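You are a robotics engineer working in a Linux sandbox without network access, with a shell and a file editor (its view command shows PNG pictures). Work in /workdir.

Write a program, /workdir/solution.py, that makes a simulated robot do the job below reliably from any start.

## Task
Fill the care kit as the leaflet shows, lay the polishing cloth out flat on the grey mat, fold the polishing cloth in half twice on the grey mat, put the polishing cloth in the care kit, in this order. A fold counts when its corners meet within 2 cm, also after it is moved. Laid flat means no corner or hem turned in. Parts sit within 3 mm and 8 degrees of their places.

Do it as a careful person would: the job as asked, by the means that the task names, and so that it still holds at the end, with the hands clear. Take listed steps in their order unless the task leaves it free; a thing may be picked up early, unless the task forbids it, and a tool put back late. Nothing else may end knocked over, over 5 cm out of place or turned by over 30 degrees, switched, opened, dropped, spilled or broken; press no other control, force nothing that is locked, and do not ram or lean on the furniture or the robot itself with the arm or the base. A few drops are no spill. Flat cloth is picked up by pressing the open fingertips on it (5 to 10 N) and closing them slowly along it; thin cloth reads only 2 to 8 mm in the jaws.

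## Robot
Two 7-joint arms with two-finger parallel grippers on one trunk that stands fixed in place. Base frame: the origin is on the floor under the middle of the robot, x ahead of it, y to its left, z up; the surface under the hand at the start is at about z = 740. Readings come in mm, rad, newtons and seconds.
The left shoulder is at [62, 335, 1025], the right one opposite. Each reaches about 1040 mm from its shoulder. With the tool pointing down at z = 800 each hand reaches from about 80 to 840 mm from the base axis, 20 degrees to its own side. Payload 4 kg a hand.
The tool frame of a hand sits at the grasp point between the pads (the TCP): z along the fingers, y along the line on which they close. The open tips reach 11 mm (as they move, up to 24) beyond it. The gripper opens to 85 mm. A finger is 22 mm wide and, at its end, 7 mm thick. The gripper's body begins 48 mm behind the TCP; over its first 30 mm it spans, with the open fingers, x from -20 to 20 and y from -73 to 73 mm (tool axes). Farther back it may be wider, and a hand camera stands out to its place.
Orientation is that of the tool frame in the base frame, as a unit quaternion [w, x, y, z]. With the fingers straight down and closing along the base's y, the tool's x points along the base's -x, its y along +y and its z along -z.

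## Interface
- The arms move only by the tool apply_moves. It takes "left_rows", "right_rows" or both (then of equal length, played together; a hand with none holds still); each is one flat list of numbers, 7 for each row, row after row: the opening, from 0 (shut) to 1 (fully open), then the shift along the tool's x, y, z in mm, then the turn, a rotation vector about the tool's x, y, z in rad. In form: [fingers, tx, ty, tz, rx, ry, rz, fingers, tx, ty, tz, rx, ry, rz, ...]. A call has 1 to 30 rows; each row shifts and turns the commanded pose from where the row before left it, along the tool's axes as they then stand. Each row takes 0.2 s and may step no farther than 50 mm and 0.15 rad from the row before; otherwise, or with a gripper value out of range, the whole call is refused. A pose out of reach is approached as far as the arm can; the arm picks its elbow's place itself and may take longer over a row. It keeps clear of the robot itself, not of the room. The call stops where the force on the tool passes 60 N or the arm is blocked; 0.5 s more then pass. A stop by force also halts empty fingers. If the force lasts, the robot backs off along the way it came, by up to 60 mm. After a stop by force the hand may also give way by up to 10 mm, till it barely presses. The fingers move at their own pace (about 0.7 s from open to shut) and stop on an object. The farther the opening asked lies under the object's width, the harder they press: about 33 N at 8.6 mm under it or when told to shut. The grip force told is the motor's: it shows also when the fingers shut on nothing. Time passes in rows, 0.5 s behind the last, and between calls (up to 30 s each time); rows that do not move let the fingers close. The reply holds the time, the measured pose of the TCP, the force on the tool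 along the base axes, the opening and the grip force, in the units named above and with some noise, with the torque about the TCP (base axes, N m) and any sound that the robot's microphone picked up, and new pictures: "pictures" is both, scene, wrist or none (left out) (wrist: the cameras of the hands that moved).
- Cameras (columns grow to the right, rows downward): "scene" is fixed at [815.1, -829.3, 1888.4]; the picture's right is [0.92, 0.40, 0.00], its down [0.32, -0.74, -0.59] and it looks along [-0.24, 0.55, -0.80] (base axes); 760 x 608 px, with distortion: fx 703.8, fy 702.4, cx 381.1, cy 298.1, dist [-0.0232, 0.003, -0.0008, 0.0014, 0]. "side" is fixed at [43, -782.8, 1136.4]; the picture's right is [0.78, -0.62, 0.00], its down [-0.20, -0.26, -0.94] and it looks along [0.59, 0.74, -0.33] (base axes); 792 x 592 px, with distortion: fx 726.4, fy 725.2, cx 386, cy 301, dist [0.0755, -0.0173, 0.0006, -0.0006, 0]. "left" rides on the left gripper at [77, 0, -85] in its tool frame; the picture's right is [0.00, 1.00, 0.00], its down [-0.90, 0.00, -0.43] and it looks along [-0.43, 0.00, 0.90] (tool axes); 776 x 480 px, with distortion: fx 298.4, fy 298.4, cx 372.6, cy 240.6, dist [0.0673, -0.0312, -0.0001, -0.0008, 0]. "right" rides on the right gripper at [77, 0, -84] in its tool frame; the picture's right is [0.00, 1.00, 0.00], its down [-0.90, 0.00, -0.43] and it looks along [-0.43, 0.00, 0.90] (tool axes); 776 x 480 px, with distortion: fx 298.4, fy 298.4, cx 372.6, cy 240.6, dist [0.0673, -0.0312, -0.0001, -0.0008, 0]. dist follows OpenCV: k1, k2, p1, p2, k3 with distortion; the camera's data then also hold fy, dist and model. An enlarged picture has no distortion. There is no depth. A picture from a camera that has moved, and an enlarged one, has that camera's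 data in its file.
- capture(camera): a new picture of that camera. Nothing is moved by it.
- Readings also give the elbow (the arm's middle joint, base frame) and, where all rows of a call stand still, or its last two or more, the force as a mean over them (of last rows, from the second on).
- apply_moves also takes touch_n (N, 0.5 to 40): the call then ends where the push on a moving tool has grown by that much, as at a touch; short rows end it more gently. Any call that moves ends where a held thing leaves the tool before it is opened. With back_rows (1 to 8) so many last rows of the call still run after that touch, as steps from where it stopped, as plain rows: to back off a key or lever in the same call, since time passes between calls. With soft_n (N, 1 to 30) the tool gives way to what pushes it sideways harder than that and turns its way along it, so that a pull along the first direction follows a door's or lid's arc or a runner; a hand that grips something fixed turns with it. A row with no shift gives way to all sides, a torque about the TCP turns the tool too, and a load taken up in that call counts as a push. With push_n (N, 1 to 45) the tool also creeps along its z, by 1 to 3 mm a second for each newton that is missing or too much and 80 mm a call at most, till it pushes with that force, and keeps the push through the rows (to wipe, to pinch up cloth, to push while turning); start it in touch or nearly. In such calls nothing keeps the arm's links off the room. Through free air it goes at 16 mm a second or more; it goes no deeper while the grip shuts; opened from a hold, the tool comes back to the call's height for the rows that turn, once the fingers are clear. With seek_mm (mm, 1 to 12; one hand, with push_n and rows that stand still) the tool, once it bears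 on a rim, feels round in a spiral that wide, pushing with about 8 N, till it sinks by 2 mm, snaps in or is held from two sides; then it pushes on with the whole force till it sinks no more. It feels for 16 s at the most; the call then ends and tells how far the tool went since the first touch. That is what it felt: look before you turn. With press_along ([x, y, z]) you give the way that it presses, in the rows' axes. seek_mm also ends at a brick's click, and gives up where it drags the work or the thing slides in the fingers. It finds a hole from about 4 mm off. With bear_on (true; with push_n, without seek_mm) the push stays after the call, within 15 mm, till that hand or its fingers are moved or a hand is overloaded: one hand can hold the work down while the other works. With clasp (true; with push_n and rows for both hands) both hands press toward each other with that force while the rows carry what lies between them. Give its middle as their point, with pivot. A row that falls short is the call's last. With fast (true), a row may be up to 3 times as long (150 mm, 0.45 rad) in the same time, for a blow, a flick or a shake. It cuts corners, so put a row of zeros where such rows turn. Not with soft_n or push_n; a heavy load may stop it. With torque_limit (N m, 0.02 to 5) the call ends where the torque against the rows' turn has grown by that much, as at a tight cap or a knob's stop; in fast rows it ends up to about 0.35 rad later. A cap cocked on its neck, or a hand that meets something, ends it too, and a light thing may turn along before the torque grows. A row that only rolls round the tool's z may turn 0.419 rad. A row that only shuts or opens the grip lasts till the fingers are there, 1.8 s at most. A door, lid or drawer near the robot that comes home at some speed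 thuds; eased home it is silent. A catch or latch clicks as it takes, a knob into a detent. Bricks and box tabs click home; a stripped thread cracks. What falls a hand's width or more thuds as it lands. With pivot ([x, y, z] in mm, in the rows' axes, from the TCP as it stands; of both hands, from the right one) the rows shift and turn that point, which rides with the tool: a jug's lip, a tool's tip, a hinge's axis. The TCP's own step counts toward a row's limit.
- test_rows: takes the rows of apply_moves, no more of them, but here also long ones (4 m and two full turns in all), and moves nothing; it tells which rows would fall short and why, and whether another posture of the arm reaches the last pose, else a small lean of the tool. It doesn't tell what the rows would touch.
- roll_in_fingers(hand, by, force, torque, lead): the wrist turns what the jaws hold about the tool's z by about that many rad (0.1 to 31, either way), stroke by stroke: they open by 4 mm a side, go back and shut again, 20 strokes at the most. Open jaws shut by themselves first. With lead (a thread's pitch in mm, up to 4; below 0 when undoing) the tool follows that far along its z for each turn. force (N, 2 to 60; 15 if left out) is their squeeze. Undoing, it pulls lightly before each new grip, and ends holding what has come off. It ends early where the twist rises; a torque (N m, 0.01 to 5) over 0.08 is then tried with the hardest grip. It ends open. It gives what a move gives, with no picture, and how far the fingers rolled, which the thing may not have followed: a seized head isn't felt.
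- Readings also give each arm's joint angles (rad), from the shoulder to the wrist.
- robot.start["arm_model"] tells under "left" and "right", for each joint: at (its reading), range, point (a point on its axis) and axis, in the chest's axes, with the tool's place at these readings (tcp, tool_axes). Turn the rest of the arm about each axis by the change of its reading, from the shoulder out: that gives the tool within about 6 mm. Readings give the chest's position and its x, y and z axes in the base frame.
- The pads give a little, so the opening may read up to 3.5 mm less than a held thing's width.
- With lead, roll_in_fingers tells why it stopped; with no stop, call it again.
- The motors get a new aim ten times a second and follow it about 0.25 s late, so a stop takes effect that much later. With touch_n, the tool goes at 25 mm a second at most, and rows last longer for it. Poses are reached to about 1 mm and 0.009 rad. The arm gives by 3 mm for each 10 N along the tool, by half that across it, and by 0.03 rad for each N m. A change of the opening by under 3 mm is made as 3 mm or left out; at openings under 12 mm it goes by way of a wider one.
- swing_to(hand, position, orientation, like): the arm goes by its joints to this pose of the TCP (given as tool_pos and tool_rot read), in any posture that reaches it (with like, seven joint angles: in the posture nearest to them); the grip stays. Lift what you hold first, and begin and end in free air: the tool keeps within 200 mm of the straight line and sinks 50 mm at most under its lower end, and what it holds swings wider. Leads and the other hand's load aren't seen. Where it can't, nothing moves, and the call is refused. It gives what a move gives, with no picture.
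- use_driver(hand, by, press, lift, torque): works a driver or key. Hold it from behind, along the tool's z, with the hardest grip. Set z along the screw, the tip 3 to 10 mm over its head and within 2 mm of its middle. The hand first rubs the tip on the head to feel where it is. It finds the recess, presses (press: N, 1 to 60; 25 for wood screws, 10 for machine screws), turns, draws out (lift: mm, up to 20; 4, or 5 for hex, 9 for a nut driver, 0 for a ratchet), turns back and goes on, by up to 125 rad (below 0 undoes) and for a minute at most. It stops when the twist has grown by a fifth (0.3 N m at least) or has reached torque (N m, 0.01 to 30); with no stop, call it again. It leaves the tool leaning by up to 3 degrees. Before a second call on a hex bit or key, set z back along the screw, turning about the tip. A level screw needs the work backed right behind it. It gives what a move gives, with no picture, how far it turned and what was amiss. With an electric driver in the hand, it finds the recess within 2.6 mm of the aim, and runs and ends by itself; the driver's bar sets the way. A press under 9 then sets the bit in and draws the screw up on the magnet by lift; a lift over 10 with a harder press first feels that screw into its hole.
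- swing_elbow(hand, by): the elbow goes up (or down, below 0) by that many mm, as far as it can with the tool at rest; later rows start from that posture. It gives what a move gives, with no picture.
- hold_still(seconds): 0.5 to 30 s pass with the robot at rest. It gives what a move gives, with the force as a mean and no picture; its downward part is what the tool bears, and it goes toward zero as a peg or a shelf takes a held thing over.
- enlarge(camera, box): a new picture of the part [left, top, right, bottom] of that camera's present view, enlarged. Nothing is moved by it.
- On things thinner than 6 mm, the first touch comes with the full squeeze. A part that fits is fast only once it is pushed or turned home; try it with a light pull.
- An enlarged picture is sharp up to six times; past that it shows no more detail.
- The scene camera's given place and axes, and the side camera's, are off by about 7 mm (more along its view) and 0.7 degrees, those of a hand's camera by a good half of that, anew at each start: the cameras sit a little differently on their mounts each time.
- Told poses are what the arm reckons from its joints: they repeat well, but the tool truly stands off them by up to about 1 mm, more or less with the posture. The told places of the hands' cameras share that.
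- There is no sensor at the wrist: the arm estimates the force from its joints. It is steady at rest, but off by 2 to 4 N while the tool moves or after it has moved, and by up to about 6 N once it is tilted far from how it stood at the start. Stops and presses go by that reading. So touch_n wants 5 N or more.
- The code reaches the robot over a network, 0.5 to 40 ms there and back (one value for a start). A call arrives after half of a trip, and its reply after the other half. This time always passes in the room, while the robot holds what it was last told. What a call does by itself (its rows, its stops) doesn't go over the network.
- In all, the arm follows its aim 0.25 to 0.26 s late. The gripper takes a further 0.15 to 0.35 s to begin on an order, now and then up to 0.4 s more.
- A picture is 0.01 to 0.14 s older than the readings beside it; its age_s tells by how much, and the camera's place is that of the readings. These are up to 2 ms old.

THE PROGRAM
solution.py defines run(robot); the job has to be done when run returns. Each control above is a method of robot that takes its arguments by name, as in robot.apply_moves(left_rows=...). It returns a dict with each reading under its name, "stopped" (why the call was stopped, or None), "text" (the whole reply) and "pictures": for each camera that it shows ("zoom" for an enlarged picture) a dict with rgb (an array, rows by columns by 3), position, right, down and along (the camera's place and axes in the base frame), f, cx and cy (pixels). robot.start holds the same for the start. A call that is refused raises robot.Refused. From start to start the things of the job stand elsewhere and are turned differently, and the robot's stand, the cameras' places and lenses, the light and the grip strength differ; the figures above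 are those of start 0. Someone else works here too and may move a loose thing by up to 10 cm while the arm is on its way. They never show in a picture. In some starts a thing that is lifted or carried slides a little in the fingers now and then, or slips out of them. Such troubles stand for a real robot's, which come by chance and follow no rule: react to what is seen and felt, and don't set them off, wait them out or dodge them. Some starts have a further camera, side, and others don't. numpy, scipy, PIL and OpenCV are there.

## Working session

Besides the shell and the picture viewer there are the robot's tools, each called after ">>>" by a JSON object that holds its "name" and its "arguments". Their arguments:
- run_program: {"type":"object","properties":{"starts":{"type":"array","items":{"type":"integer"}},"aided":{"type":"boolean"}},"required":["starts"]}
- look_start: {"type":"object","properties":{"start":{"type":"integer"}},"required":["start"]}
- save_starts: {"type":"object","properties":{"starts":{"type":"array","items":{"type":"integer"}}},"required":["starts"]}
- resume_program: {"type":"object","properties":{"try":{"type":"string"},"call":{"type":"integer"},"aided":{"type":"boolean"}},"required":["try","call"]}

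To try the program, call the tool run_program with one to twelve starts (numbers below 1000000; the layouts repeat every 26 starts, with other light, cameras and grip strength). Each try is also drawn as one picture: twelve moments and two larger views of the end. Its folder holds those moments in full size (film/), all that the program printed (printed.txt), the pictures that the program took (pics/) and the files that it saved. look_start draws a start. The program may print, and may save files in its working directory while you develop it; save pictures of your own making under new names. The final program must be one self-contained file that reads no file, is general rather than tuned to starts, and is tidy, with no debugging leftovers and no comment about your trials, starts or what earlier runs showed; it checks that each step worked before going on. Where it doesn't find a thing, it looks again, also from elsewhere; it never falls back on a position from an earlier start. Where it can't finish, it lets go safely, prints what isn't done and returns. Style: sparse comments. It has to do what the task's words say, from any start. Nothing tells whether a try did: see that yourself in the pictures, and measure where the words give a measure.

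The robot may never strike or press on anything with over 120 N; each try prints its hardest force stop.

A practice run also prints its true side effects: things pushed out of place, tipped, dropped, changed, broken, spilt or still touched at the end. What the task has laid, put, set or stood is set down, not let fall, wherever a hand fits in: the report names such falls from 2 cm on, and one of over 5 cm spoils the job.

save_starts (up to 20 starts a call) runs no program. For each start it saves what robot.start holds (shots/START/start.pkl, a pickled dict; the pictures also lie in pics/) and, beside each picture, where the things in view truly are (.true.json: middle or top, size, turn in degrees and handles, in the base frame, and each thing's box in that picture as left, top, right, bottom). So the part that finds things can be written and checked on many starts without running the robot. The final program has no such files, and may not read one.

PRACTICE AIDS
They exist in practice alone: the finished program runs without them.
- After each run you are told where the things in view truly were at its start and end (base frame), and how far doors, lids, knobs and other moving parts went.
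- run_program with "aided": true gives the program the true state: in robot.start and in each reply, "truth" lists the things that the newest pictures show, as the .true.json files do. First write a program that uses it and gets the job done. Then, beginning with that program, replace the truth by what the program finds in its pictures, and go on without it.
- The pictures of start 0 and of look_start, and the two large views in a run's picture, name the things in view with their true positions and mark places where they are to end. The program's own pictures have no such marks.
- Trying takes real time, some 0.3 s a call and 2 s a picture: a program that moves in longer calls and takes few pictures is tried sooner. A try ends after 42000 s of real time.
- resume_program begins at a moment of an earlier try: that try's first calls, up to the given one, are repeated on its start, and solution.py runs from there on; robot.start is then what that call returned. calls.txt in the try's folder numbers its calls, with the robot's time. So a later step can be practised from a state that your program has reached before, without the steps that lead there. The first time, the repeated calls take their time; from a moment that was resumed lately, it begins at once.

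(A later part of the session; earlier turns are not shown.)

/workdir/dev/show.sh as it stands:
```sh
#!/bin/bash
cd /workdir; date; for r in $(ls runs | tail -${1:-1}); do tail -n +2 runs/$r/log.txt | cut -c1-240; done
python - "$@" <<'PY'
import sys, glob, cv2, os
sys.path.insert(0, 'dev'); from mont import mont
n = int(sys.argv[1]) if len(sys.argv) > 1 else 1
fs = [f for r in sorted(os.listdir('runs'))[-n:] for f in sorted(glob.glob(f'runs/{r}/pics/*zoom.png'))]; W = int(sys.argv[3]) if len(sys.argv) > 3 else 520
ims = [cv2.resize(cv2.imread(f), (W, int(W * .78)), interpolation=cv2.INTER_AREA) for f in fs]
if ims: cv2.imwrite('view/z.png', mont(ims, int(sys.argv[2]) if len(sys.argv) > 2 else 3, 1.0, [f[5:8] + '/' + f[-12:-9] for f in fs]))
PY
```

>>> {"name": "resume_program", "arguments": {"try": "052_start409", "call": 38, "aided": true}}

```text
start 409: the program ran to its end; ended at 138 s after 6 calls; force stops 0; side effects: ck cloth is still touched; picture: runs/059_start409/film.png
truly, at the start (base frame, mm): link tube middle [679.0, 488.0, 769.0], turned -84.0 degrees; cleaner bottle middle [479.0, 480.0, 776.0], turned 174.0 degrees; polish tin middle [702.0, 409.0, 754.0], turned 132.0 degrees; black loupe middle [498.0, 306.0, 757.0], turned 138.0 degrees; polishing cloth middle [687.0, 155.0, 747.0], its own corners [[565.0, 168.0, 741.0], [521.0, 91.0, 744.0], [788.0, 74.0, 741.0], [782.0, 315.0, 742.0]], 44% lying open; grey mat top [665.0, 90.0, 740.0], turned -90.0 degrees; care kit top [607.0, -232.0, 745.0], turned -90.0 degrees; care kit middle [645.0, -232.0, 753.0], turned -90.0 degrees
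truly, at the end (base frame, mm): link tube middle [679.0, 488.0, 769.0], turned -84.0 degrees; cleaner bottle middle [479.0, 480.0, 776.0], turned 174.0 degrees; polish tin middle [702.0, 409.0, 754.0], turned 132.0 degrees; black loupe middle [498.0, 306.0, 757.0], turned 138.0 degrees; polishing cloth middle [630.0, 1.0, 855.0], its own corners [[652.0, -75.0, 794.0], [648.0, -69.0, 795.0], [649.0, -80.0, 799.0], [634.0, -73.0, 797.0]], 6% lying open; grey mat top [665.0, 90.0, 740.0], turned -90.0 degrees; care kit top [607.0, -232.0, 745.0], turned -90.0 degrees; care kit middle [645.0, -232.0, 753.0], turned -90.0 degrees; care kit leaflet middle [953.0, 16.0, 873.0], turned -93.0 degrees
```

>>> {"name": "resume_program", "arguments": {"try": "052_start409", "call": 38, "aided": true}}

```text
start 409: the program ran to its end; ended at 138 s after 6 calls; force stops 0; side effects: ck cloth is still touched; picture: runs/060_start409/film.png
truly, at the start (base frame, mm): link tube middle [679.0, 488.0, 769.0], turned -84.0 degrees; cleaner bottle middle [479.0, 480.0, 776.0], turned 174.0 degrees; polish tin middle [702.0, 409.0, 754.0], turned 132.0 degrees; black loupe middle [498.0, 306.0, 757.0], turned 138.0 degrees; polishing cloth middle [687.0, 155.0, 747.0], its own corners [[565.0, 168.0, 741.0], [521.0, 91.0, 744.0], [788.0, 74.0, 741.0], [782.0, 315.0, 742.0]], 44% lying open; grey mat top [665.0, 90.0, 740.0], turned -90.0 degrees; care kit top [607.0, -232.0, 745.0], turned -90.0 degrees; care kit middle [645.0, -232.0, 753.0], turned -90.0 degrees
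truly, at the end (base frame, mm): link tube middle [679.0, 488.0, 769.0], turned -84.0 degrees; cleaner bottle middle [479.0, 480.0, 776.0], turned 174.0 degrees; polish tin middle [702.0, 409.0, 754.0], turned 132.0 degrees; black loupe middle [498.0, 306.0, 757.0], turned 138.0 degrees; polishing cloth middle [630.0, 1.0, 857.0], its own corners [[656.0, -77.0, 799.0], [652.0, -71.0, 801.0], [651.0, -83.0, 805.0], [637.0, -72.0, 797.0]], 6% lying open; grey mat top [665.0, 90.0, 740.0], turned -90.0 degrees; care kit top [607.0, -232.0, 745.0], turned -90.0 degrees; care kit middle [645.0, -232.0, 753.0], turned -90.0 degrees; care kit leaflet middle [953.0, 16.0, 873.0], turned -93.0 degrees
```

>>> {"name": "resume_program", "arguments": {"try": "052_start409", "call": 38, "aided": true}}

```text
start 409: the program ran to its end; ended at 138 s after 6 calls; force stops 0; side effects: ck cloth is still touched; picture: runs/061_start409/film.png
truly, at the start (base frame, mm): link tube middle [679.0, 488.0, 769.0], turned -84.0 degrees; cleaner bottle middle [479.0, 480.0, 776.0], turned 174.0 degrees; polish tin middle [702.0, 409.0, 754.0], turned 132.0 degrees; black loupe middle [498.0, 306.0, 757.0], turned 138.0 degrees; polishing cloth middle [687.0, 155.0, 747.0], its own corners [[565.0, 168.0, 741.0], [521.0, 91.0, 744.0], [788.0, 74.0, 741.0], [782.0, 315.0, 742.0]], 44% lying open; grey mat top [665.0, 90.0, 740.0], turned -90.0 degrees; care kit top [607.0, -232.0, 745.0], turned -90.0 degrees; care kit middle [645.0, -232.0, 753.0], turned -90.0 degrees
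truly, at the end (base frame, mm): link tube middle [679.0, 488.0, 769.0], turned -84.0 degrees; cleaner bottle middle [479.0, 480.0, 776.0], turned 174.0 degrees; polish tin middle [702.0, 409.0, 754.0], turned 132.0 degrees; black loupe middle [498.0, 306.0, 757.0], turned 138.0 degrees; polishing cloth middle [627.0, 1.0, 853.0], its own corners [[659.0, -73.0, 793.0], [642.0, -71.0, 792.0], [636.0, -85.0, 798.0], [624.0, -70.0, 786.0]], 6% lying open; grey mat top [665.0, 90.0, 740.0], turned -90.0 degrees; care kit top [607.0, -232.0, 745.0], turned -90.0 degrees; care kit middle [645.0, -232.0, 753.0], turned -90.0 degrees; care kit leaflet middle [953.0, 16.0, 873.0], turned -93.0 degrees
```

>>> {"name": "resume_program", "arguments": {"try": "052_start409", "call": 38, "aided": true}}

```text
start 409: the program ran to its end; ended at 138 s after 6 calls; force stops 0; side effects: ck cloth is still touched; picture: runs/062_start409/film.png
truly, at the start (base frame, mm): link tube middle [679.0, 488.0, 769.0], turned -84.0 degrees; cleaner bottle middle [479.0, 480.0, 776.0], turned 174.0 degrees; polish tin middle [702.0, 409.0, 754.0], turned 132.0 degrees; black loupe middle [498.0, 306.0, 757.0], turned 138.0 degrees; polishing cloth middle [687.0, 155.0, 747.0], its own corners [[565.0, 168.0, 741.0], [521.0, 91.0, 744.0], [788.0, 74.0, 741.0], [782.0, 315.0, 742.0]], 44% lying open; grey mat top [665.0, 90.0, 740.0], turned -90.0 degrees; care kit top [607.0, -232.0, 745.0], turned -90.0 degrees; care kit middle [645.0, -232.0, 753.0], turned -90.0 degrees
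truly, at the end (base frame, mm): link tube middle [679.0, 488.0, 769.0], turned -84.0 degrees; cleaner bottle middle [479.0, 480.0, 776.0], turned 174.0 degrees; polish tin middle [702.0, 409.0, 754.0], turned 132.0 degrees; black loupe middle [498.0, 306.0, 757.0], turned 138.0 degrees; polishing cloth middle [629.0, -1.0, 852.0], its own corners [[636.0, -80.0, 793.0], [635.0, -76.0, 794.0], [634.0, -88.0, 800.0], [620.0, -81.0, 800.0]], 7% lying open; grey mat top [665.0, 90.0, 740.0], turned -90.0 degrees; care kit top [607.0, -232.0, 745.0], turned -90.0 degrees; care kit middle [645.0, -232.0, 753.0], turned -90.0 degrees; care kit leaflet middle [953.0, 16.0, 873.0], turned -93.0 degrees
```

```bash
cd /workdir; dev/show.sh 5 4 400 | grep -v '^cal'
```

```text
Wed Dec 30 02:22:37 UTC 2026
/workdir/runs/058_start409 (41, 55, 1.0, 4)
    shut l=3.3/29 r=4.3/6 [[-2.2, 2.4, 8.2], [-1.3, -0.9, 6.0]] [677, -80, 747] [[13, 10, 1], [7, 13, -3], [1, 10, -6]]
    hang l=3.3/28 r=4.3/6 [[0.1, 1.8, 0.8], [1.2, 0.4, 0.8]] [646, -79, 799] [[2, 4, -6], [-2, 9, -3], [-18, 7, -3]]
/workdir/runs/059_start409 (42, 56, 0.3, 4)
    shut l=5.3/6 r=4.3/6 [[-3.7, 2.9, 10.3], [-1.9, -0.6, 6.4]] [677, -80, 747] [[13, 10, 1], [7, 14, -4], [1, 10, -6]]
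    hang l=4.3/3 r=4.3/6 [[1.0, 1.7, 1.0], [1.9, 0.7, 0.6]] [649, -80, 799] [[3, 5, -5], [-1, 11, -4], [-15, 7, -2]]
/workdir/runs/060_start409 (43.5, 57, 1.3, 4)
    shut l=5.6/4 r=5.0/8 [[-2.9, 0.3, 8.2], [-1.3, -0.2, 6.4]] [677, -80, 747] [[12, 9, 0], [6, 13, -3], [1, 10, -6]]
    hang l=3.3/28 r=4.3/6 [[0.8, 0.3, -1.4], [1.4, 0.8, -0.5]] [651, -83, 805] [[5, 6, -6], [1, 12, -4], [-14, 11, -8]]
/workdir/runs/061_start409 (42, 56, -0.5, 4)
    shut l=5.3/5 r=7.3/12 [[-3.0, 1.9, 6.7], [-1.8, -0.2, 7.7]] [678, -78, 747] [[13, 9, 1], [6, 13, -4], [0, 8, -6]]
    hang l=4.3/3 r=7.3/12 [[0.8, 2.8, 0.6], [1.1, 0.4, 0.7]] [636, -85, 798] [[23, 12, -5], [6, 14, -6], [-12, 15, -12]]
/workdir/runs/062_start409 (38, 56, 0.8, 4)
    shut l=6.3/6 r=4.3/5 [[-3.2, 1.9, 7.4], [-1.7, -0.1, 5.4]] [677, -79, 747] [[12, 8, 0], [6, 12, -3], [0, 9, -6]]
    hang l=5.9/6 r=4.0/4 [[-0.2, 2.2, 0.9], [2.1, 0.2, -0.2]] [634, -88, 800] [[2, 8, -7], [1, 12, -6], [-14, 7, 0]]
```

```bash
cd /workdir; grep -H "left the tool" runs/*/log.txt | cut -c1-260; echo; grep -H MISHAP runs/*/log.txt | cut -c1-200 | tail -40
```

```text
runs/008_start0/log.txt:  resync left [ 13.2  -0.8 -15.4] stopped in row 10 (left hand): the held thing left the tool; the commanded pose is now the measured one
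runs/008_start0/log.txt:  resync right [ 12.5   1.1 -15.4] stopped in row 10 (left hand): the held thing left the tool; the commanded pose is now the measured one
runs/008_start0/log.txt:   (left the tool, row 10 )
runs/008_start12/log.txt:  resync left [ 1.1  0.2 -1.6] stopped in row 10 (left hand): the held thing left the tool; the commanded pose is now the measured one
runs/008_start12/log.txt:  resync right [ 0.8 -0.3 -2.1] stopped in row 10 (left hand): the held thing left the tool; the commanded pose is now the measured one
runs/008_start12/log.txt:   (left the tool, row 10 )
runs/013_start59/log.txt:  resync right [-0.6 -2.4 -0.2] stopped in row 4 (right hand): the held thing left the tool; the commanded pose is now the measured one
runs/013_start59/log.txt:   (left the tool, row 4 )
runs/014_start59/log.txt:  resync left [52.3 -0.2 39.7] stopped in row 10 (right hand): the held thing left the tool; the commanded pose is now the measured one
runs/014_start59/log.txt:  resync right [52.7 -0.3 38.8] stopped in row 10 (right hand): the held thing left the tool; the commanded pose is now the measured one
runs/014_start59/log.txt:   (left the tool, row 10 )
runs/015_start1/log.txt:   (left the tool, row 12 ) [([542.2, 88.4, 1072.1], 0.0), ([541.4, -108.4, 1071.5], 2.1)]
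runs/018_start2/log.txt:    <32> the right tool went since the first touch: [1.6, -4.6, -10.4] stopped in row 8 (right hand): the held thing left the tool; the commanded pose is now the measured one
runs/018_start5/log.txt:    <59> stopped in row 10 (right hand): the held thing left the tool; the commanded pose is now the measured one
runs/019_start22/log.txt:    <32> stopped in row 10 (left hand): the held thing left the tool; the commanded pose is now the measured one
runs/019_start4/log.txt:    <4> stopped in row 10 (left hand): the held thing left the tool; the commanded pose is now the measured one
runs/020_start104/log.txt:    <30> stopped in row 4 (left hand): the held thing left the tool; the commanded pose is now the measured one
runs/024_start175/log.txt:    <13> stopped in row 3 (right hand): the held thing left the tool; the commanded pose is now the measured one
runs/027_start157/log.txt:    <4> stopped in row 4 (left hand): the held thing left the tool; the commanded pose is now the measured one
runs/044_start321/log.txt:    <20> stopped in row 7 (right hand): the held thing left the tool; the commanded pose is now the measured one
runs/044_start321/log.txt:    <30> stopped in row 10 (right hand): the held thing left the tool; the commanded pose is now the measured one
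runs/044_start321/log.txt:    <64> stopped in row 7 (right hand): the held thing left the tool; the commanded pose is now the measured one
runs/045_start338/log.txt:    <17> stopped in row 7 (right hand): the held thing left the tool; the commanded pose is now the measured one
runs/052_start394/log.txt:    <45> stopped in row 6 (right hand): the held thing left the tool; the commanded pose is now the measured one
runs/052_start417/log.txt:    <24> stopped in row 2 (left hand): the held thing left the tool; the commanded pose is now the measured one
runs/052_start423/log.txt:    <33> stopped in row 3 (right hand): the held thing left the tool; the commanded pose is now the measured one

runs/045_start338/log.txt:   MISHAP Slipped('the right hand lost its hold')
runs/045_start360/log.txt:   MISHAP Slipped('a corner was missed')
runs/045_start360/log.txt:   MISHAP Blocked('a pose is out of reach')
runs/045_start360/log.txt:   MISHAP Blocked('a pose is out of reach')
runs/045_start360/log.txt:   MISHAP Blocked('a pose is out of reach')
runs/045_start360/log.txt:   MISHAP Blocked('a pose is out of reach')
runs/045_start360/log.txt:   MISHAP Blocked('a pose is out of reach')
runs/050_start365/log.txt:   MISHAP Blocked('stopped in row 9 (left hand): the arm was blocked (arm near the other arm); the commanded pose is now the measured one')
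runs/050_start368/log.txt:   MISHAP Slipped('forced')
runs/050_start375/log.txt:   MISHAP Slipped('forced')
runs/050_start378/log.txt:   MISHAP Slipped('forced')
runs/052_start394/log.txt:   MISHAP Slipped('forced')
runs/052_start394/log.txt:   MISHAP Slipped('the right hand lost its hold')
runs/052_start395/log.txt:   MISHAP Slipped('forced')
runs/052_start405/log.txt:   MISHAP Slipped('forced')
runs/052_start405/log.txt:   MISHAP Blocked('a corner is out of reach')
runs/052_start417/log.txt:   MISHAP Slipped('forced')
runs/052_start423/log.txt:   MISHAP Slipped('forced')
runs/052_start423/log.txt:   MISHAP Slipped('the right hand lost its hold')
```

```bash
cd /workdir; for s in 394 423 405 417 395; do echo == $s; grep -v "^cal\|^{" runs/052_start$s/log.txt | cut -c1-200; done
```

```text
== 394
  [6] see A=0.416 L=[346, 55, 299, 141] tips=[71, 118, 83, 83, 96] T [[488, 96], [424, 30], [683, -49], [736, 184]] open=0.45 top=771 max=348
[6] t=32.3 flatten
[6] t=32.3 stroke
  [8] see A=0.483 L=[345, 55, 289, 168] tips=[115, 86, 88, 99, 75] T [[488, 94], [433, 38], [686, -73], [739, 202]] open=0.52 top=768 max=347
    slant 0 {'left': 62.590649614245265, 'right': 86.80318367863865} l=85.3/0 r=85.3/0 [[488, 94, 741], [433, 38, 745], [686, -73, 741], [739, 202, 742]]
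[8] t=39.5 spread
   pinch 38 l=2.0/31 r=2.4/4
    hung l=2.0/31 r=2.4/4 [[330, 168, 813], [322, -102, 810], [358, -51, 1042], [351, 133, 1038]]
   MISHAP Slipped('forced')
[12] t=50.1 put_down
[13] t=51.0 trail
  [19] see A=0.301 L=[38, 301, 92, 264] tips=[109, 84, 89, 91] T [[559, 72], [526, 16], [579, 82], [561, 301]] open=0.32 top=769 max=287
   reached 1 False
[19] t=70.0 flatten
[19] t=70.0 stroke
  [21] see A=0.314 L=[26, 271, 109, 324] tips=[121, 87, 87, 97] T [[574, 81], [549, 20], [593, 91], [572, 314]] open=0.33 top=769 max=295
    slant 40 {'left': 45.15017832814152, 'right': 117.59682659894409} l=85.3/0 r=85.3/0 [[574, 81, 741], [549, 20, 743], [593, 91, 767], [572, 314, 742]]
[21] t=77.2 spread
   pinch 38 l=4.8/8 r=3.7/13
    hung l=4.1/7 r=3.7/12 [[442, -160, 1088], [445, -199, 997], [442, -136, 1097], [345, 9, 1071]]
    half -1.0 3.2 l=4.8/9 r=3.1/12 [[445, -162, 1087], [446, -200, 996], [449, -134, 1096], [343, 11, 1070]]
  [29] see A=0.253 L=[15, 260, 130, 258] tips=[106, 107, 114, 86] T [[733, 63], [680, 7], [746, 86], [605, 242]] open=0.28 top=778 max=247
   reached 1 False
[29] t=99.1 flatten
[29] t=99.1 stroke
  [31] see A=0.247 L=[12, 262, 133, 277] tips=[100, 100, 91, 111, 124, 88] T [[748, 61], [678, 11], [758, 101], [613, 252]] open=0.29 top=778 max=250
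    slant 0 {'left': 16.820776452873368, 'right': 99.0683140872211} l=85.3/0 r=85.3/0 [[748, 61, 753], [678, 11, 741], [758, 101, 741], [613, 252, 746]]
[31] t=107.0 spread
   pinch 38 l=3.1/30 r=2.7/8
    hung l=3.1/31 r=2.4/8 [[340, -72, 1063], [329, -64, 974], [360, -48, 1061], [359, 129, 1077]]
    half 1.5 3.2 l=3.1/31 r=3.1/10 [[338, -79, 1067], [324, -64, 972], [360, -54, 1061], [360, 135, 1077]]
  [40] see A=0.260 L=[36, 260, 133, 270] tips=[103, 101, 83, 124, 96, 99] T [[719, -94], [638, -54], [753, -65], [758, 155]] open=0.29 top=768 max=252
   reached 1 False
[40] t=131.0 flatten
[40] t=131.0 stroke
  [42] see A=0.279 L=[35, 269, 127, 270] tips=[88, 103, 100, 101, 97] T [[725, -83], [640, -54], [772, -59], [764, 167]] open=0.31 top=768 max=253
    slant 40 {'left': 31.335851377114324, 'right': 113.64441865217304} l=85.3/0 r=85.3/0 [[725, -83, 754], [640, -54, 741], [772, -59, 742], [764, 167, 745]]
[42] t=138.6 spread
   pinch 38 l=4.1/6 r=1.4/31
    <45> stopped in row 6 (right hand): the held thing left the tool; the commanded pose is now the measured one
   MISHAP Slipped('the right hand lost its hold')
[45] t=151.5 put_down
[46] t=152.8 trail
  [52] see A=0.357 L=[33, 308, 75, 318] tips=[123, 93, 97, 98] T [[549, 84], [476, 26], [599, 122], [565, 335]] open=0.37 top=767 max=322
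   reached 1 False
[52] t=170.6 flatten
[52] t=170.6 stroke
  [54] see A=0.382 L=[34, 319, 80, 336] tips=[121, 104, 98, 96] T [[551, 102], [477, 31], [613, 139], [573, 359]] open=0.4 top=768 max=342
    slant 40 {'left': 39.33286048145004, 'right': 110.03577149920525} l=85.3/0 r=85.3/0 [[551, 102, 756], [477, 31, 747], [613, 139, 743], [573, 359, 744]]
[54] t=178.0 spread
   pinch 38 l=4.4/5 r=4.4/4
    hung l=2.7/31 r=1.7/31 [[326, 35, 830], [442, -114, 796], [473, -126, 1043], [350, 10, 1072]]
    half -1.0 5.0 l=2.7/30 r=2.0/31 [[327, 47, 833], [428, -130, 793], [470, -121, 1039], [349, 12, 1073]]
  [62] see A=0.604 L=[198, 204, 291, 247] tips=[106, 98, 97, 95, 90] T [[457, 118], [503, -85], [756, 65], [621, 231]] open=0.63 top=774 max=337
   reached 1 False
[62] t=205.8 flatten
    slant 0 {'left': 84.63168616144776, 'right': 83.74309466043846} l=85.3/0 r=85.3/0 [[457, 118, 741], [503, -85, 741], [756, 65, 743], [621, 231, 745]]
[62] t=205.8 spread
   pinch 38 l=2.0/31 r=2.4/3
    hung l=2.0/31 r=1.7/31 [[348, -109, 811], [348, -38, 1040], [356, 124, 1042], [379, 149, 834]]
    half 4.0 3.3 l=2.0/30 r=1.7/30 [[343, -107, 808], [350, -47, 1042], [357, 132, 1042], [354, 157, 827]]
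  [72] see A=0.890 L=[273, 290, 285, 284] tips=[91, 98, 91, 98] T [[464, -118], [750, -89], [746, 188], [471, 175]] open=0.92 top=769 max=416
[72] t=230.9 tug
[72] t=230.9 stroke
  [74] see A=0.902 L=[273, 285, 294, 285] tips=[91, 96, 93, 96] T [[468, -109], [763, -88], [766, 189], [490, 179]] open=0.94 top=769 max=421
[74] t=238.2 tug
[74] t=238.2 stroke
  [76] see A=0.900 L=[275, 282, 292, 283] tips=[93, 89, 97, 96] T [[475, -97], [768, -93], [789, 185], [510, 186]] open=0.93 top=769 max=422
[76] t=245.6 tug
[76] t=245.6 stroke
  [78] see A=0.888 L=[264, 281, 293, 286] tips=[94, 89, 92, 95] T [[479, -87], [772, -100], [808, 175], [530, 193]] open=0.92 top=769 max=421
[78] t=253.1 brush
[78] t=253.1 stroke
  [80] see A=0.884 L=[262, 283, 293, 284] tips=[94, 87, 96, 95] T [[479, -87], [772, -99], [809, 175], [531, 193]] open=0.92 top=769 max=421
[80] t=260.9 brush
[80] t=260.9 stroke
  [82] see A=0.860 L=[258, 283, 294, 282] tips=[92, 84, 98, 98] T [[476, -68], [768, -100], [781, 180], [522, 215]] open=0.89 top=770 max=400
[82] t=269.5 tug
[82] t=269.5 stroke
  [84] see A=0.883 L=[267, 286, 294, 285] tips=[91, 89, 101, 95] T [[476, -69], [769, -102], [801, 174], [531, 217]] open=0.92 top=769 max=406
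   reached 1 False
TROUBLE Enough()
[84] t=277.0 trouble | l p=[508.6, 156.3, 1000.9] F=[-0.1, -0.3, -1.9] w=85.3 gf=0.0 | r p=[510.8, -76.5, 1000.8] F=[-0.7, -0.9, -0.1] w=85.3 gf=0.0
== 423
  [6] see A=0.423 L=[341, 55, 299, 142] tips=[91, 117, 84, 84, 98] T [[426, -30], [374, -103], [635, -151], [660, 88]] open=0.44 top=772 max=344
[6] t=32.5 flatten
[6] t=32.5 stroke
  [8] see A=0.491 L=[345, 58, 288, 170] tips=[85, 114, 86, 89, 98] T [[426, -32], [381, -96], [643, -173], [661, 108]] open=0.52 top=770 max=346
    slant 0 {'left': 62.08615394392608, 'right': 85.68574629912642} l=85.0/0 r=85.0/0 [[426, -32, 741], [381, -96, 745], [643, -173, 741], [661, 108, 743]]
[8] t=39.2 spread
   pinch 38 l=2.1/23 r=2.1/8
    hung l=2.1/23 r=2.1/8 [[282, 68, 811], [275, -203, 811], [307, -148, 1041], [309, 38, 1045]]
   MISHAP Slipped('forced')
[13] t=53.0 put_down
  [16] see A=0.252 L=[117, 287, 51, 232] tips=[119, 110, 94, 83, 119, 107] T [[435, 62], [451, -163], [490, -202], [515, 32]] open=0.27 top=778 max=270
   reached 1 False
[16] t=56.2 flatten
[16] t=56.2 stroke
  [18] see A=0.284 L=[119, 301, 53, 251] tips=[107, 114, 95, 114, 100] T [[436, 63], [453, -163], [506, -211], [534, 38]] open=0.3 top=769 max=283
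    slant 0 {'left': 104.99021335758658, 'right': 54.84271064146769} l=85.0/0 r=85.0/0 [[436, 63, 741], [453, -163, 741], [506, -211, 741], [534, 38, 743]]
[18] t=62.6 spread
   pinch 38 l=2.4/14 r=2.1/42
    hung l=2.8/15 r=2.1/42 [[282, 110, 825], [289, -172, 809], [308, -148, 1044], [301, 29, 1029]]
    half -1.0 5.2 l=3.5/19 r=2.1/43 [[272, 109, 824], [265, -171, 809], [309, -151, 1045], [299, 28, 1029]]
  [26] see A=0.857 L=[266, 292, 286, 252] tips=[83, 95, 121, 82] T [[435, 127], [414, -166], [703, -190], [685, 65]] open=0.89 top=766 max=415
[26] t=89.1 brush
[26] t=89.1 stroke
  [28] see A=0.804 L=[244, 295, 283, 238] tips=[87, 97, 123, 74] T [[460, 127], [414, -165], [701, -176], [683, 64]] open=0.83 top=763 max=387
   reached 1 False
[28] t=97.7 flatten
[28] t=97.7 stroke
  [30] see A=0.855 L=[253, 295, 295, 251] tips=[87, 103, 120, 80] T [[458, 125], [417, -169], [715, -181], [692, 73]] open=0.89 top=762 max=400
    slant 0 {'left': 117.79361552357372, 'right': 89.90495927294165} l=85.0/0 r=85.0/0 [[458, 125, 744], [417, -169, 741], [715, -181, 742], [692, 73, 741]]
[30] t=105.0 spread
   pinch 38 l=3.1/5 r=2.1/2
    <33> stopped in row 3 (right hand): the held thing left the tool; the commanded pose is now the measured one
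   MISHAP Slipped('the right hand lost its hold')
[33] t=117.8 put_down
[34] t=119.1 trail
  [40] see A=0.394 L=[44, 268, 83, 315] tips=[117, 119, 117, 112, 122] T [[529, -26], [450, -84], [527, 32], [507, 186]] open=0.4 top=769 max=276
   reached 1 False
[40] t=138.0 flatten
[40] t=138.0 stroke
  [42] see A=0.420 L=[52, 306, 171, 250] tips=[110, 124, 104] T [[535, -32], [454, -87], [529, 21], [514, 194]] open=0.43 top=769 max=287
    slant 40 {'left': 55.50013753729375, 'right': 113.37305904820386} l=85.0/0 r=85.0/0 [[535, -32, 741], [454, -87, 741], [529, 21, 742], [514, 194, 741]]
[42] t=145.1 spread
   pinch 38 l=3.1/7 r=2.8/6
    hung l=3.1/7 r=2.1/44 [[313, -113, 808], [452, -257, 895], [394, -237, 1018], [282, -106, 1059]]
    half -0.8110123784641701 4.5 l=3.5/10 r=2.1/44 [[298, -112, 806], [451, -257, 895], [387, -235, 1022], [282, -102, 1056]]
  [51] see A=0.643 L=[257, 246, 284, 164] tips=[113, 92, 72] T [[368, -29], [614, -139], [613, -34], [555, 124]] open=0.67 top=768 max=270
   reached 1 False
[51] t=178.0 flatten
[51] t=178.0 shake_out
   pinch 38 l=2.8/8 r=85.0/0
[54] t=191.3 trail
  [59] see A=0.321 L=[44, 317, 98, 298] tips=[77, 124, 88, 124] T [[407, -175], [491, -31], [610, 78], [528, 27]] open=0.34 top=778 max=324
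   pinch 38 l=2.1/43 r=85.0/0
[62] t=219.7 trail
  [67] see A=0.377 L=[63, 326, 52, 318] tips=[90, 114, 89, 111] T [[502, -105], [489, 67], [514, 240], [484, 82]] open=0.4 top=769 max=345
[67] t=236.7 spread
   pinch 38 l=3.5/9 r=1.0/1
    hung l=3.5/8 r=0.7/0 [[629, 61, 741], [734, 163, 806], [692, 135, 970], [639, 160, 770]]
    half 20.711802401576847 0.5 l=3.5/8 r=0.7/0 [[629, 62, 741], [728, 193, 804], [692, 173, 970], [637, 171, 768]]
  [88] see A=0.244 L=[275, 32, 288, 86] tips=[90, 93, 113] T [[631, 60], [619, 209], [427, 218], [568, 190]] open=0.28 top=792 max=258
   reached 1 False
TROUBLE Enough()
[88] t=277.0 trouble | l p=[510.6, 54.2, 999.4] F=[1.0, 1.7, 0.9] w=85.0 gf=0.1 | r p=[508.4, -174.9, 1000.4] F=[1.9, -1.2, 0.3] w=85.0 gf=0.1
== 405
  [6] see A=0.426 L=[340, 58, 299, 141] tips=[92, 114, 84, 89, 100] T [[441, 35], [395, -40], [659, -67], [658, 176]] open=0.45 top=772 max=340
[6] t=32.0 flatten
[6] t=32.0 stroke
  [8] see A=0.489 L=[342, 59, 291, 163] tips=[113, 89, 92, 101, 83] T [[441, 33], [400, -34], [668, -86], [655, 196]] open=0.51 top=770 max=343
    slant 0 {'left': 61.45795145002198, 'right': 86.63888493302737} l=84.6/0 r=85.0/0 [[441, 33, 741], [400, -34, 743], [668, -86, 741], [655, 196, 742]]
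[8] t=39.1 spread
   pinch 38 l=6.6/14 r=2.0/27
    hung l=2.3/3 r=2.0/26 [[284, 113, 796], [243, -152, 810], [308, -104, 1043], [327, 81, 1045]]
   MISHAP Slipped('forced')
[12] t=51.5 put_down
[13] t=52.5 trail
  [19] see A=0.355 L=[47, 315, 43, 318] tips=[113, 97, 118, 97, 120] T [[453, -201], [421, -140], [513, 99], [519, -21]] open=0.37 top=765 max=306
   reached 1 False
[19] t=70.7 flatten
[19] t=70.7 stroke
  [21] see A=0.386 L=[179, 325, 41, 226] tips=[97, 114, 102, 122] T [[467, -216], [434, -143], [511, 100], [545, -15]] open=0.4 top=766 max=319
    slant -40.0 {'left': 111.96300927001599, 'right': 72.76494661243584} l=85.0/0 r=84.6/0 [[467, -216, 741], [434, -143, 762], [511, 100, 744], [545, -15, 741]]
[21] t=78.4 spread
   MISHAP Blocked('a corner is out of reach')
[21] t=78.4 put_down
  [24] see A=0.386 L=[179, 325, 40, 226] tips=[97, 112, 104, 121] T [[467, -216], [434, -143], [511, 100], [545, -15]] open=0.4 top=766 max=319
   reached 1 False
[24] t=83.3 flatten
[24] t=83.3 stroke
  [26] see A=0.352 L=[29, 364, 28, 358] tips=[125, 97, 106, 108, 108, 105] T [[463, -216], [453, -138], [522, 139], [546, -5]] open=0.37 top=768 max=360
    slant 40 {'left': 27.449088379001566, 'right': 122.81133080531856} l=85.0/0 r=85.0/0 [[463, -216, 741], [453, -138, 758], [522, 139, 742], [546, -5, 741]]
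[26] t=89.6 spread
   pinch 38 l=3.1/7 r=2.0/27
    hung l=2.7/7 r=2.0/27 [[438, -176, 877], [397, -219, 993], [305, -32, 1066], [246, -46, 891]]
    half 21.5 2.2 l=3.5/9 r=2.0/27 [[465, -212, 878], [372, -220, 994], [288, -11, 1065], [251, -36, 884]]
  [43] see A=0.591 L=[181, 295, 181, 299] tips=[93, 104, 114, 105, 95] T [[599, -136], [625, -18], [530, 222], [403, 88]] open=0.61 top=770 max=365
   reached 1 False
[43] t=120.0 flatten
    slant 0 {'left': 91.6294346673433, 'right': 91.76980606308615} l=85.0/0 r=85.0/0 [[599, -136, 741], [625, -18, 744], [530, 222, 761], [403, 88, 742]]
[43] t=120.0 spread
   pinch 38 l=2.7/27 r=6.6/9
    hung l=2.3/27 r=6.2/7 [[295, -136, 869], [259, -94, 995], [294, 112, 1041], [239, 122, 909]]
    half 4.0 3.4 l=2.3/27 r=6.6/8 [[296, -135, 866], [257, -86, 999], [293, 121, 1041], [244, 128, 908]]
  [53] see A=0.578 L=[170, 294, 184, 257] tips=[96, 110, 94] T [[501, -146], [613, -84], [679, 149], [532, 149]] open=0.59 top=769 max=345
   reached 1 False
[53] t=144.0 flatten
[53] t=144.0 shake_out
   pinch 38 l=4.7/6 r=85.0/0
[56] t=157.9 trail
  [61] see A=0.326 L=[107, 260, 94, 254] tips=[110, 122, 94, 125, 93, 119] T [[507, 169], [476, 63], [513, -101], [589, 45]] open=0.34 top=767 max=270
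   pinch 38 l=5.1/5 r=85.0/0
[64] t=190.0 trail
  [69] see A=0.403 L=[24, 349, 160, 243] tips=[118, 104, 116, 108] T [[461, 301], [500, 94], [517, -56], [454, 15]] open=0.42 top=777 max=361
[69] t=207.5 spread
   pinch 38 l=5.5/4 r=2.0/26
    hung l=2.3/27 r=2.0/27 [[661, 200, 976], [707, 98, 848], [701, -115, 975], [665, 21, 785]]
    half 3.4171545680364375 3.4 l=2.3/27 r=2.0/27 [[662, 217, 976], [715, 91, 867], [701, -131, 975], [674, 20, 800]]
  [82] see A=0.389 L=[44, 369, 40, 377] tips=[98, 95, 89, 123, 77] T [[405, 230], [579, 91], [448, -157], [596, 24]] open=0.4 top=768 max=389
   reached 1 False
TROUBLE Enough()
[82] t=238.9 trouble | l p=[509.7, 104.3, 1001.2] F=[0.1, 0.5, -0.4] w=84.6 gf=0.1 | r p=[510.3, -126.3, 1000.8] F=[-0.5, -1.9, 0.6] w=85.0 gf=0.1
== 417
  [6] see A=0.420 L=[346, 59, 301, 142] tips=[120, 82, 84, 97, 85] T [[600, 24], [531, -37], [783, -134], [853, 94]] open=0.44 top=772 max=348
[6] t=32.5 flatten
[6] t=32.5 stroke
  [8] see A=0.488 L=[344, 60, 290, 166] tips=[116, 87, 85, 98, 85] T [[600, 21], [542, -30], [786, -157], [857, 115]] open=0.52 top=768 max=347
    slant 0 {'left': 62.33247432354278, 'right': 86.20320802119348} l=85.2/0 r=85.2/0 [[600, 21, 741], [542, -30, 746], [786, -157, 741], [857, 115, 742]]
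[8] t=40.0 spread
   pinch 38 l=1.9/11 r=1.9/12
    hung l=1.9/11 r=1.9/12 [[409, 118, 813], [379, -143, 810], [453, -99, 1040], [447, 79, 1038]]
   MISHAP Slipped('forced')
[12] t=52.4 put_down
[13] t=53.3 trail
  [19] see A=0.371 L=[17, 365, 3, 373] tips=[64, 91, 91] T [[649, 81], [524, -69], [695, 46], [650, 272]] open=0.38 top=779 max=364
   reached 1 False
[19] t=72.3 flatten
[19] t=72.3 stroke
  [21] see A=0.416 L=[27, 362, 7, 370] tips=[68, 95, 111] T [[649, 81], [512, -58], [713, 33], [661, 272]] open=0.43 top=777 max=362
    slant 40 {'left': 54.47618656902567, 'right': 104.31790484285204} l=85.2/0 r=85.2/0 [[649, 81, 741], [512, -58, 746], [713, 33, 743], [661, 272, 741]]
[21] t=79.6 spread
   pinch 38 l=34.8/8 r=3.6/8
    <24> stopped in row 2 (left hand): the held thing left the tool; the commanded pose is now the measured one
    hung l=34.8/9 r=2.4/5 [[573, -121, 741], [586, -244, 807], [565, -176, 1040], [560, -144, 829]]
    half 21.5 0.2 l=34.8/8 r=2.4/4 [[573, -121, 741], [597, -260, 805], [583, -197, 1040], [572, -163, 828]]
  [39] see A=0.304 L=[325, 84, 328, 10] tips=[94, 59, 116] T [[583, -121], [732, -153], [857, 29], [704, -103]] open=0.32 top=778 max=312
   reached 1 False
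[39] t=135.5 flatten
[39] t=135.5 stroke
  [41] see A=0.316 L=[328, 88, 328, 24] tips=[111, 94, 77] T [[583, -121], [756, -158], [878, 32], [719, -107]] open=0.34 top=776 max=332
    slant 0 {'left': 32.4081930420259, 'right': 131.7697840000299} l=85.2/0 r=85.2/0 [[583, -121, 740], [756, -158, 745], [878, 32, 744], [719, -107, 741]]
[41] t=142.9 spread
   pinch 38 l=2.4/4 r=1.9/31
    hung l=1.9/4 r=1.9/32 [[396, -112, 895], [450, -147, 992], [435, 95, 1044], [423, -103, 959]]
    half -4.742047038498086 3.9 l=2.4/5 r=1.9/32 [[402, -118, 895], [453, -151, 994], [434, 98, 1047], [426, -106, 960]]
  [49] see A=0.280 L=[182, 290, 188, 103] tips=[93, 100, 55] T [[644, -97], [770, -151], [850, 111], [753, -102]] open=0.3 top=772 max=293
   reached 1 False
[49] t=170.7 flatten
    slant 40 {'left': 34.061525749365956, 'right': 98.19230399919998} l=84.7/0 r=85.2/0 [[644, -97, 741], [770, -151, 741], [850, 111, 749], [753, -102, 742]]
[49] t=170.7 spread
   pinch 38 l=3.1/6 r=4.1/14
    hung l=2.9/5 r=2.4/32 [[540, -227, 907], [549, -212, 1016], [439, -35, 1053], [526, -198, 994]]
    half 1.5 3.6 l=3.1/6 r=2.4/32 [[545, -232, 906], [553, -214, 1014], [436, -30, 1052], [529, -200, 991]]
  [58] see A=0.301 L=[35, 309, 187, 285] tips=[93, 101, 73] T [[711, -117], [811, -17], [685, 219], [754, -26]] open=0.33 top=785 max=337
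   reached 1 False
[58] t=194.7 flatten
    slant 0 {'left': 38.25342748407107, 'right': 79.18081053970036} l=85.2/0 r=85.2/0 [[711, -117, 741], [811, -17, 740], [685, 219, 750], [754, -26, 741]]
[58] t=194.7 spread
   pinch 38 l=1.9/32 r=1.9/32
    hung l=1.9/32 r=1.9/32 [[443, -116, 893], [437, -78, 1007], [454, 96, 1054], [428, 24, 843]]
    half 6.5 3.0 l=1.9/31 r=1.9/32 [[441, -120, 892], [439, -85, 1009], [453, 107, 1054], [426, 29, 844]]
  [69] see A=0.689 L=[277, 239, 192, 293] tips=[120, 101, 73, 109] T [[650, -141], [791, -130], [862, 134], [594, 59]] open=0.71 top=773 max=347
   reached 1 False
[69] t=219.4 flatten
    slant 40 {'left': 70.18333616946454, 'right': 77.84178414711046} l=85.2/0 r=85.2/0 [[650, -141, 744], [791, -130, 741], [862, 134, 746], [594, 59, 745]]
[69] t=219.4 spread
   pinch 38 l=2.4/14 r=1.9/32
    hung l=1.9/13 r=1.9/32 [[536, -212, 882], [526, -184, 1034], [436, -32, 1050], [460, -89, 833]]
    half 9.0 4.5 l=2.4/13 r=1.9/32 [[539, -212, 879], [532, -191, 1034], [428, -23, 1049], [452, -95, 834]]
  [81] see A=0.686 L=[280, 213, 207, 289] tips=[109, 111, 85] T [[670, -81], [808, 10], [700, 230], [531, 4]] open=0.71 top=775 max=312
   reached 1 False
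TROUBLE Enough()
[81] t=246.8 trouble | l p=[594.5, 105.8, 998.9] F=[-0.7, -0.6, -1.2] w=85.2 gf=0.1 | r p=[595.4, -123.2, 999.2] F=[0.0, -2.7, -1.8] w=85.2 gf=0.1
== 395
  [6] see A=0.426 L=[344, 59, 299, 144] tips=[119, 83, 86, 98, 85] T [[484, 49], [439, -30], [709, -43], [699, 198]] open=0.44 top=771 max=346
[6] t=30.9 flatten
[6] t=30.9 stroke
  [8] see A=0.490 L=[343, 59, 292, 165] tips=[84, 117, 87, 90, 99] T [[484, 47], [446, -21], [717, -63], [695, 219]] open=0.52 top=768 max=346
    slant 0 {'left': 62.19797535254115, 'right': 86.12208379639827} l=85.1/0 r=85.1/0 [[484, 47, 741], [446, -21, 745], [717, -63, 741], [695, 219, 742]]
[8] t=38.2 spread
   pinch 38 l=2.5/9 r=2.0/9
    hung l=2.0/9 r=2.0/9 [[336, 157, 809], [316, -108, 813], [358, -51, 1041], [359, 131, 1041]]
   MISHAP Slipped('forced')
[13] t=51.9 put_down
  [16] see A=0.267 L=[90, 261, 60, 251] tips=[115, 93, 95, 114] T [[510, 170], [478, -91], [550, -103], [560, 150]] open=0.28 top=771 max=276
   reached 1 False
[16] t=55.6 flatten
[16] t=55.6 stroke
  [18] see A=0.307 L=[95, 249, 94, 273] tips=[112, 111, 122, 92, 98, 125] T [[510, 170], [477, -91], [570, -111], [571, 164]] open=0.32 top=769 max=287
    slant 0 {'left': 86.08445652742807, 'right': 56.449568230864145} l=85.1/0 r=85.1/0 [[510, 170, 741], [477, -91, 742], [570, -111, 741], [571, 164, 743]]
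[18] t=62.1 spread
   pinch 38 l=2.0/16 r=2.0/15
    hung l=2.0/16 r=2.0/14 [[330, 180, 816], [317, -105, 813], [357, -53, 1043], [356, 138, 1044]]
    half 4.0 4.3 l=2.0/16 r=2.0/14 [[331, 184, 815], [311, -104, 811], [357, -60, 1043], [357, 145, 1044]]
  [28] see A=0.937 L=[281, 291, 294, 292] tips=[88, 97, 93, 100] T [[464, 184], [459, -113], [756, -101], [747, 193]] open=0.97 top=751 max=420
[28] t=84.4 tug
[28] t=84.4 stroke
  [30] see A=0.957 L=[296, 297, 296, 292] tips=[89, 98, 94, 90] T [[449, 187], [458, -114], [756, -101], [747, 192]] open=0.99 top=748 max=421
   reached 1 True
[30] t=90.6 fold_once
   pinch 42 l=2.5/5 r=2.5/4
  [36] see A=0.489 L=[300, 147, 299, 147] tips=[92, 90, 97, 89] T [[469, -108], [468, -106], [751, -3], [749, -3]] open=0.52 top=752 max=301
   reached 2 True
[36] t=118.3 fold_twice
   pinch 58 l=3.1/4 r=2.8/41
    bare 0.00 l=3.1/4 r=2.8/40 [[511, -92, 743], [509, -90, 743], [744, -10, 744], [744, -8, 741]]
    beneath 0.00 l=2.0/41 r=2.8/41 [[525, -88, 790], [523, -86, 790], [744, -10, 744], [744, -8, 741]]
    tail [658. -54.   4.] l=2.0/40 r=2.8/41 [[524, -85, 855], [523, -82, 855], [669, -58, 744], [669, -56, 741]]
    ironed l=85.1/0 r=85.1/1 [[684, -42, 740], [675, -47, 740], [669, -63, 743], [669, -59, 741]]
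  [47] see A=0.251 L=[136, 149, 130, 156] tips=[106, 122, 108, 125, 115] T [[680, -46], [675, -48], [669, -64], [669, -59]] open=0.27 top=761 max=21
   reached 3 True
[47] t=159.0 stow
   pinch 56 l=5.3/8 r=4.8/11
    hang l=5.3/6 r=4.8/11 [[617, -57, 781], [616, -57, 782], [610, -73, 786], [603, -69, 787]]
  [58] see A=0.252 L=[147, 150, 131, 149] tips=[104, 116, 102, 123, 101] T [[625, -349], [623, -349], [617, -365], [616, -358]] open=0.26 top=766 max=18
   reached 4 True
DONE 191.0 [[625.0, -349.0, 751.0], [623.0, -349.0, 749.0], [617.0, -365.0, 748.0], [616.0, -358.0, 746.0]]
```

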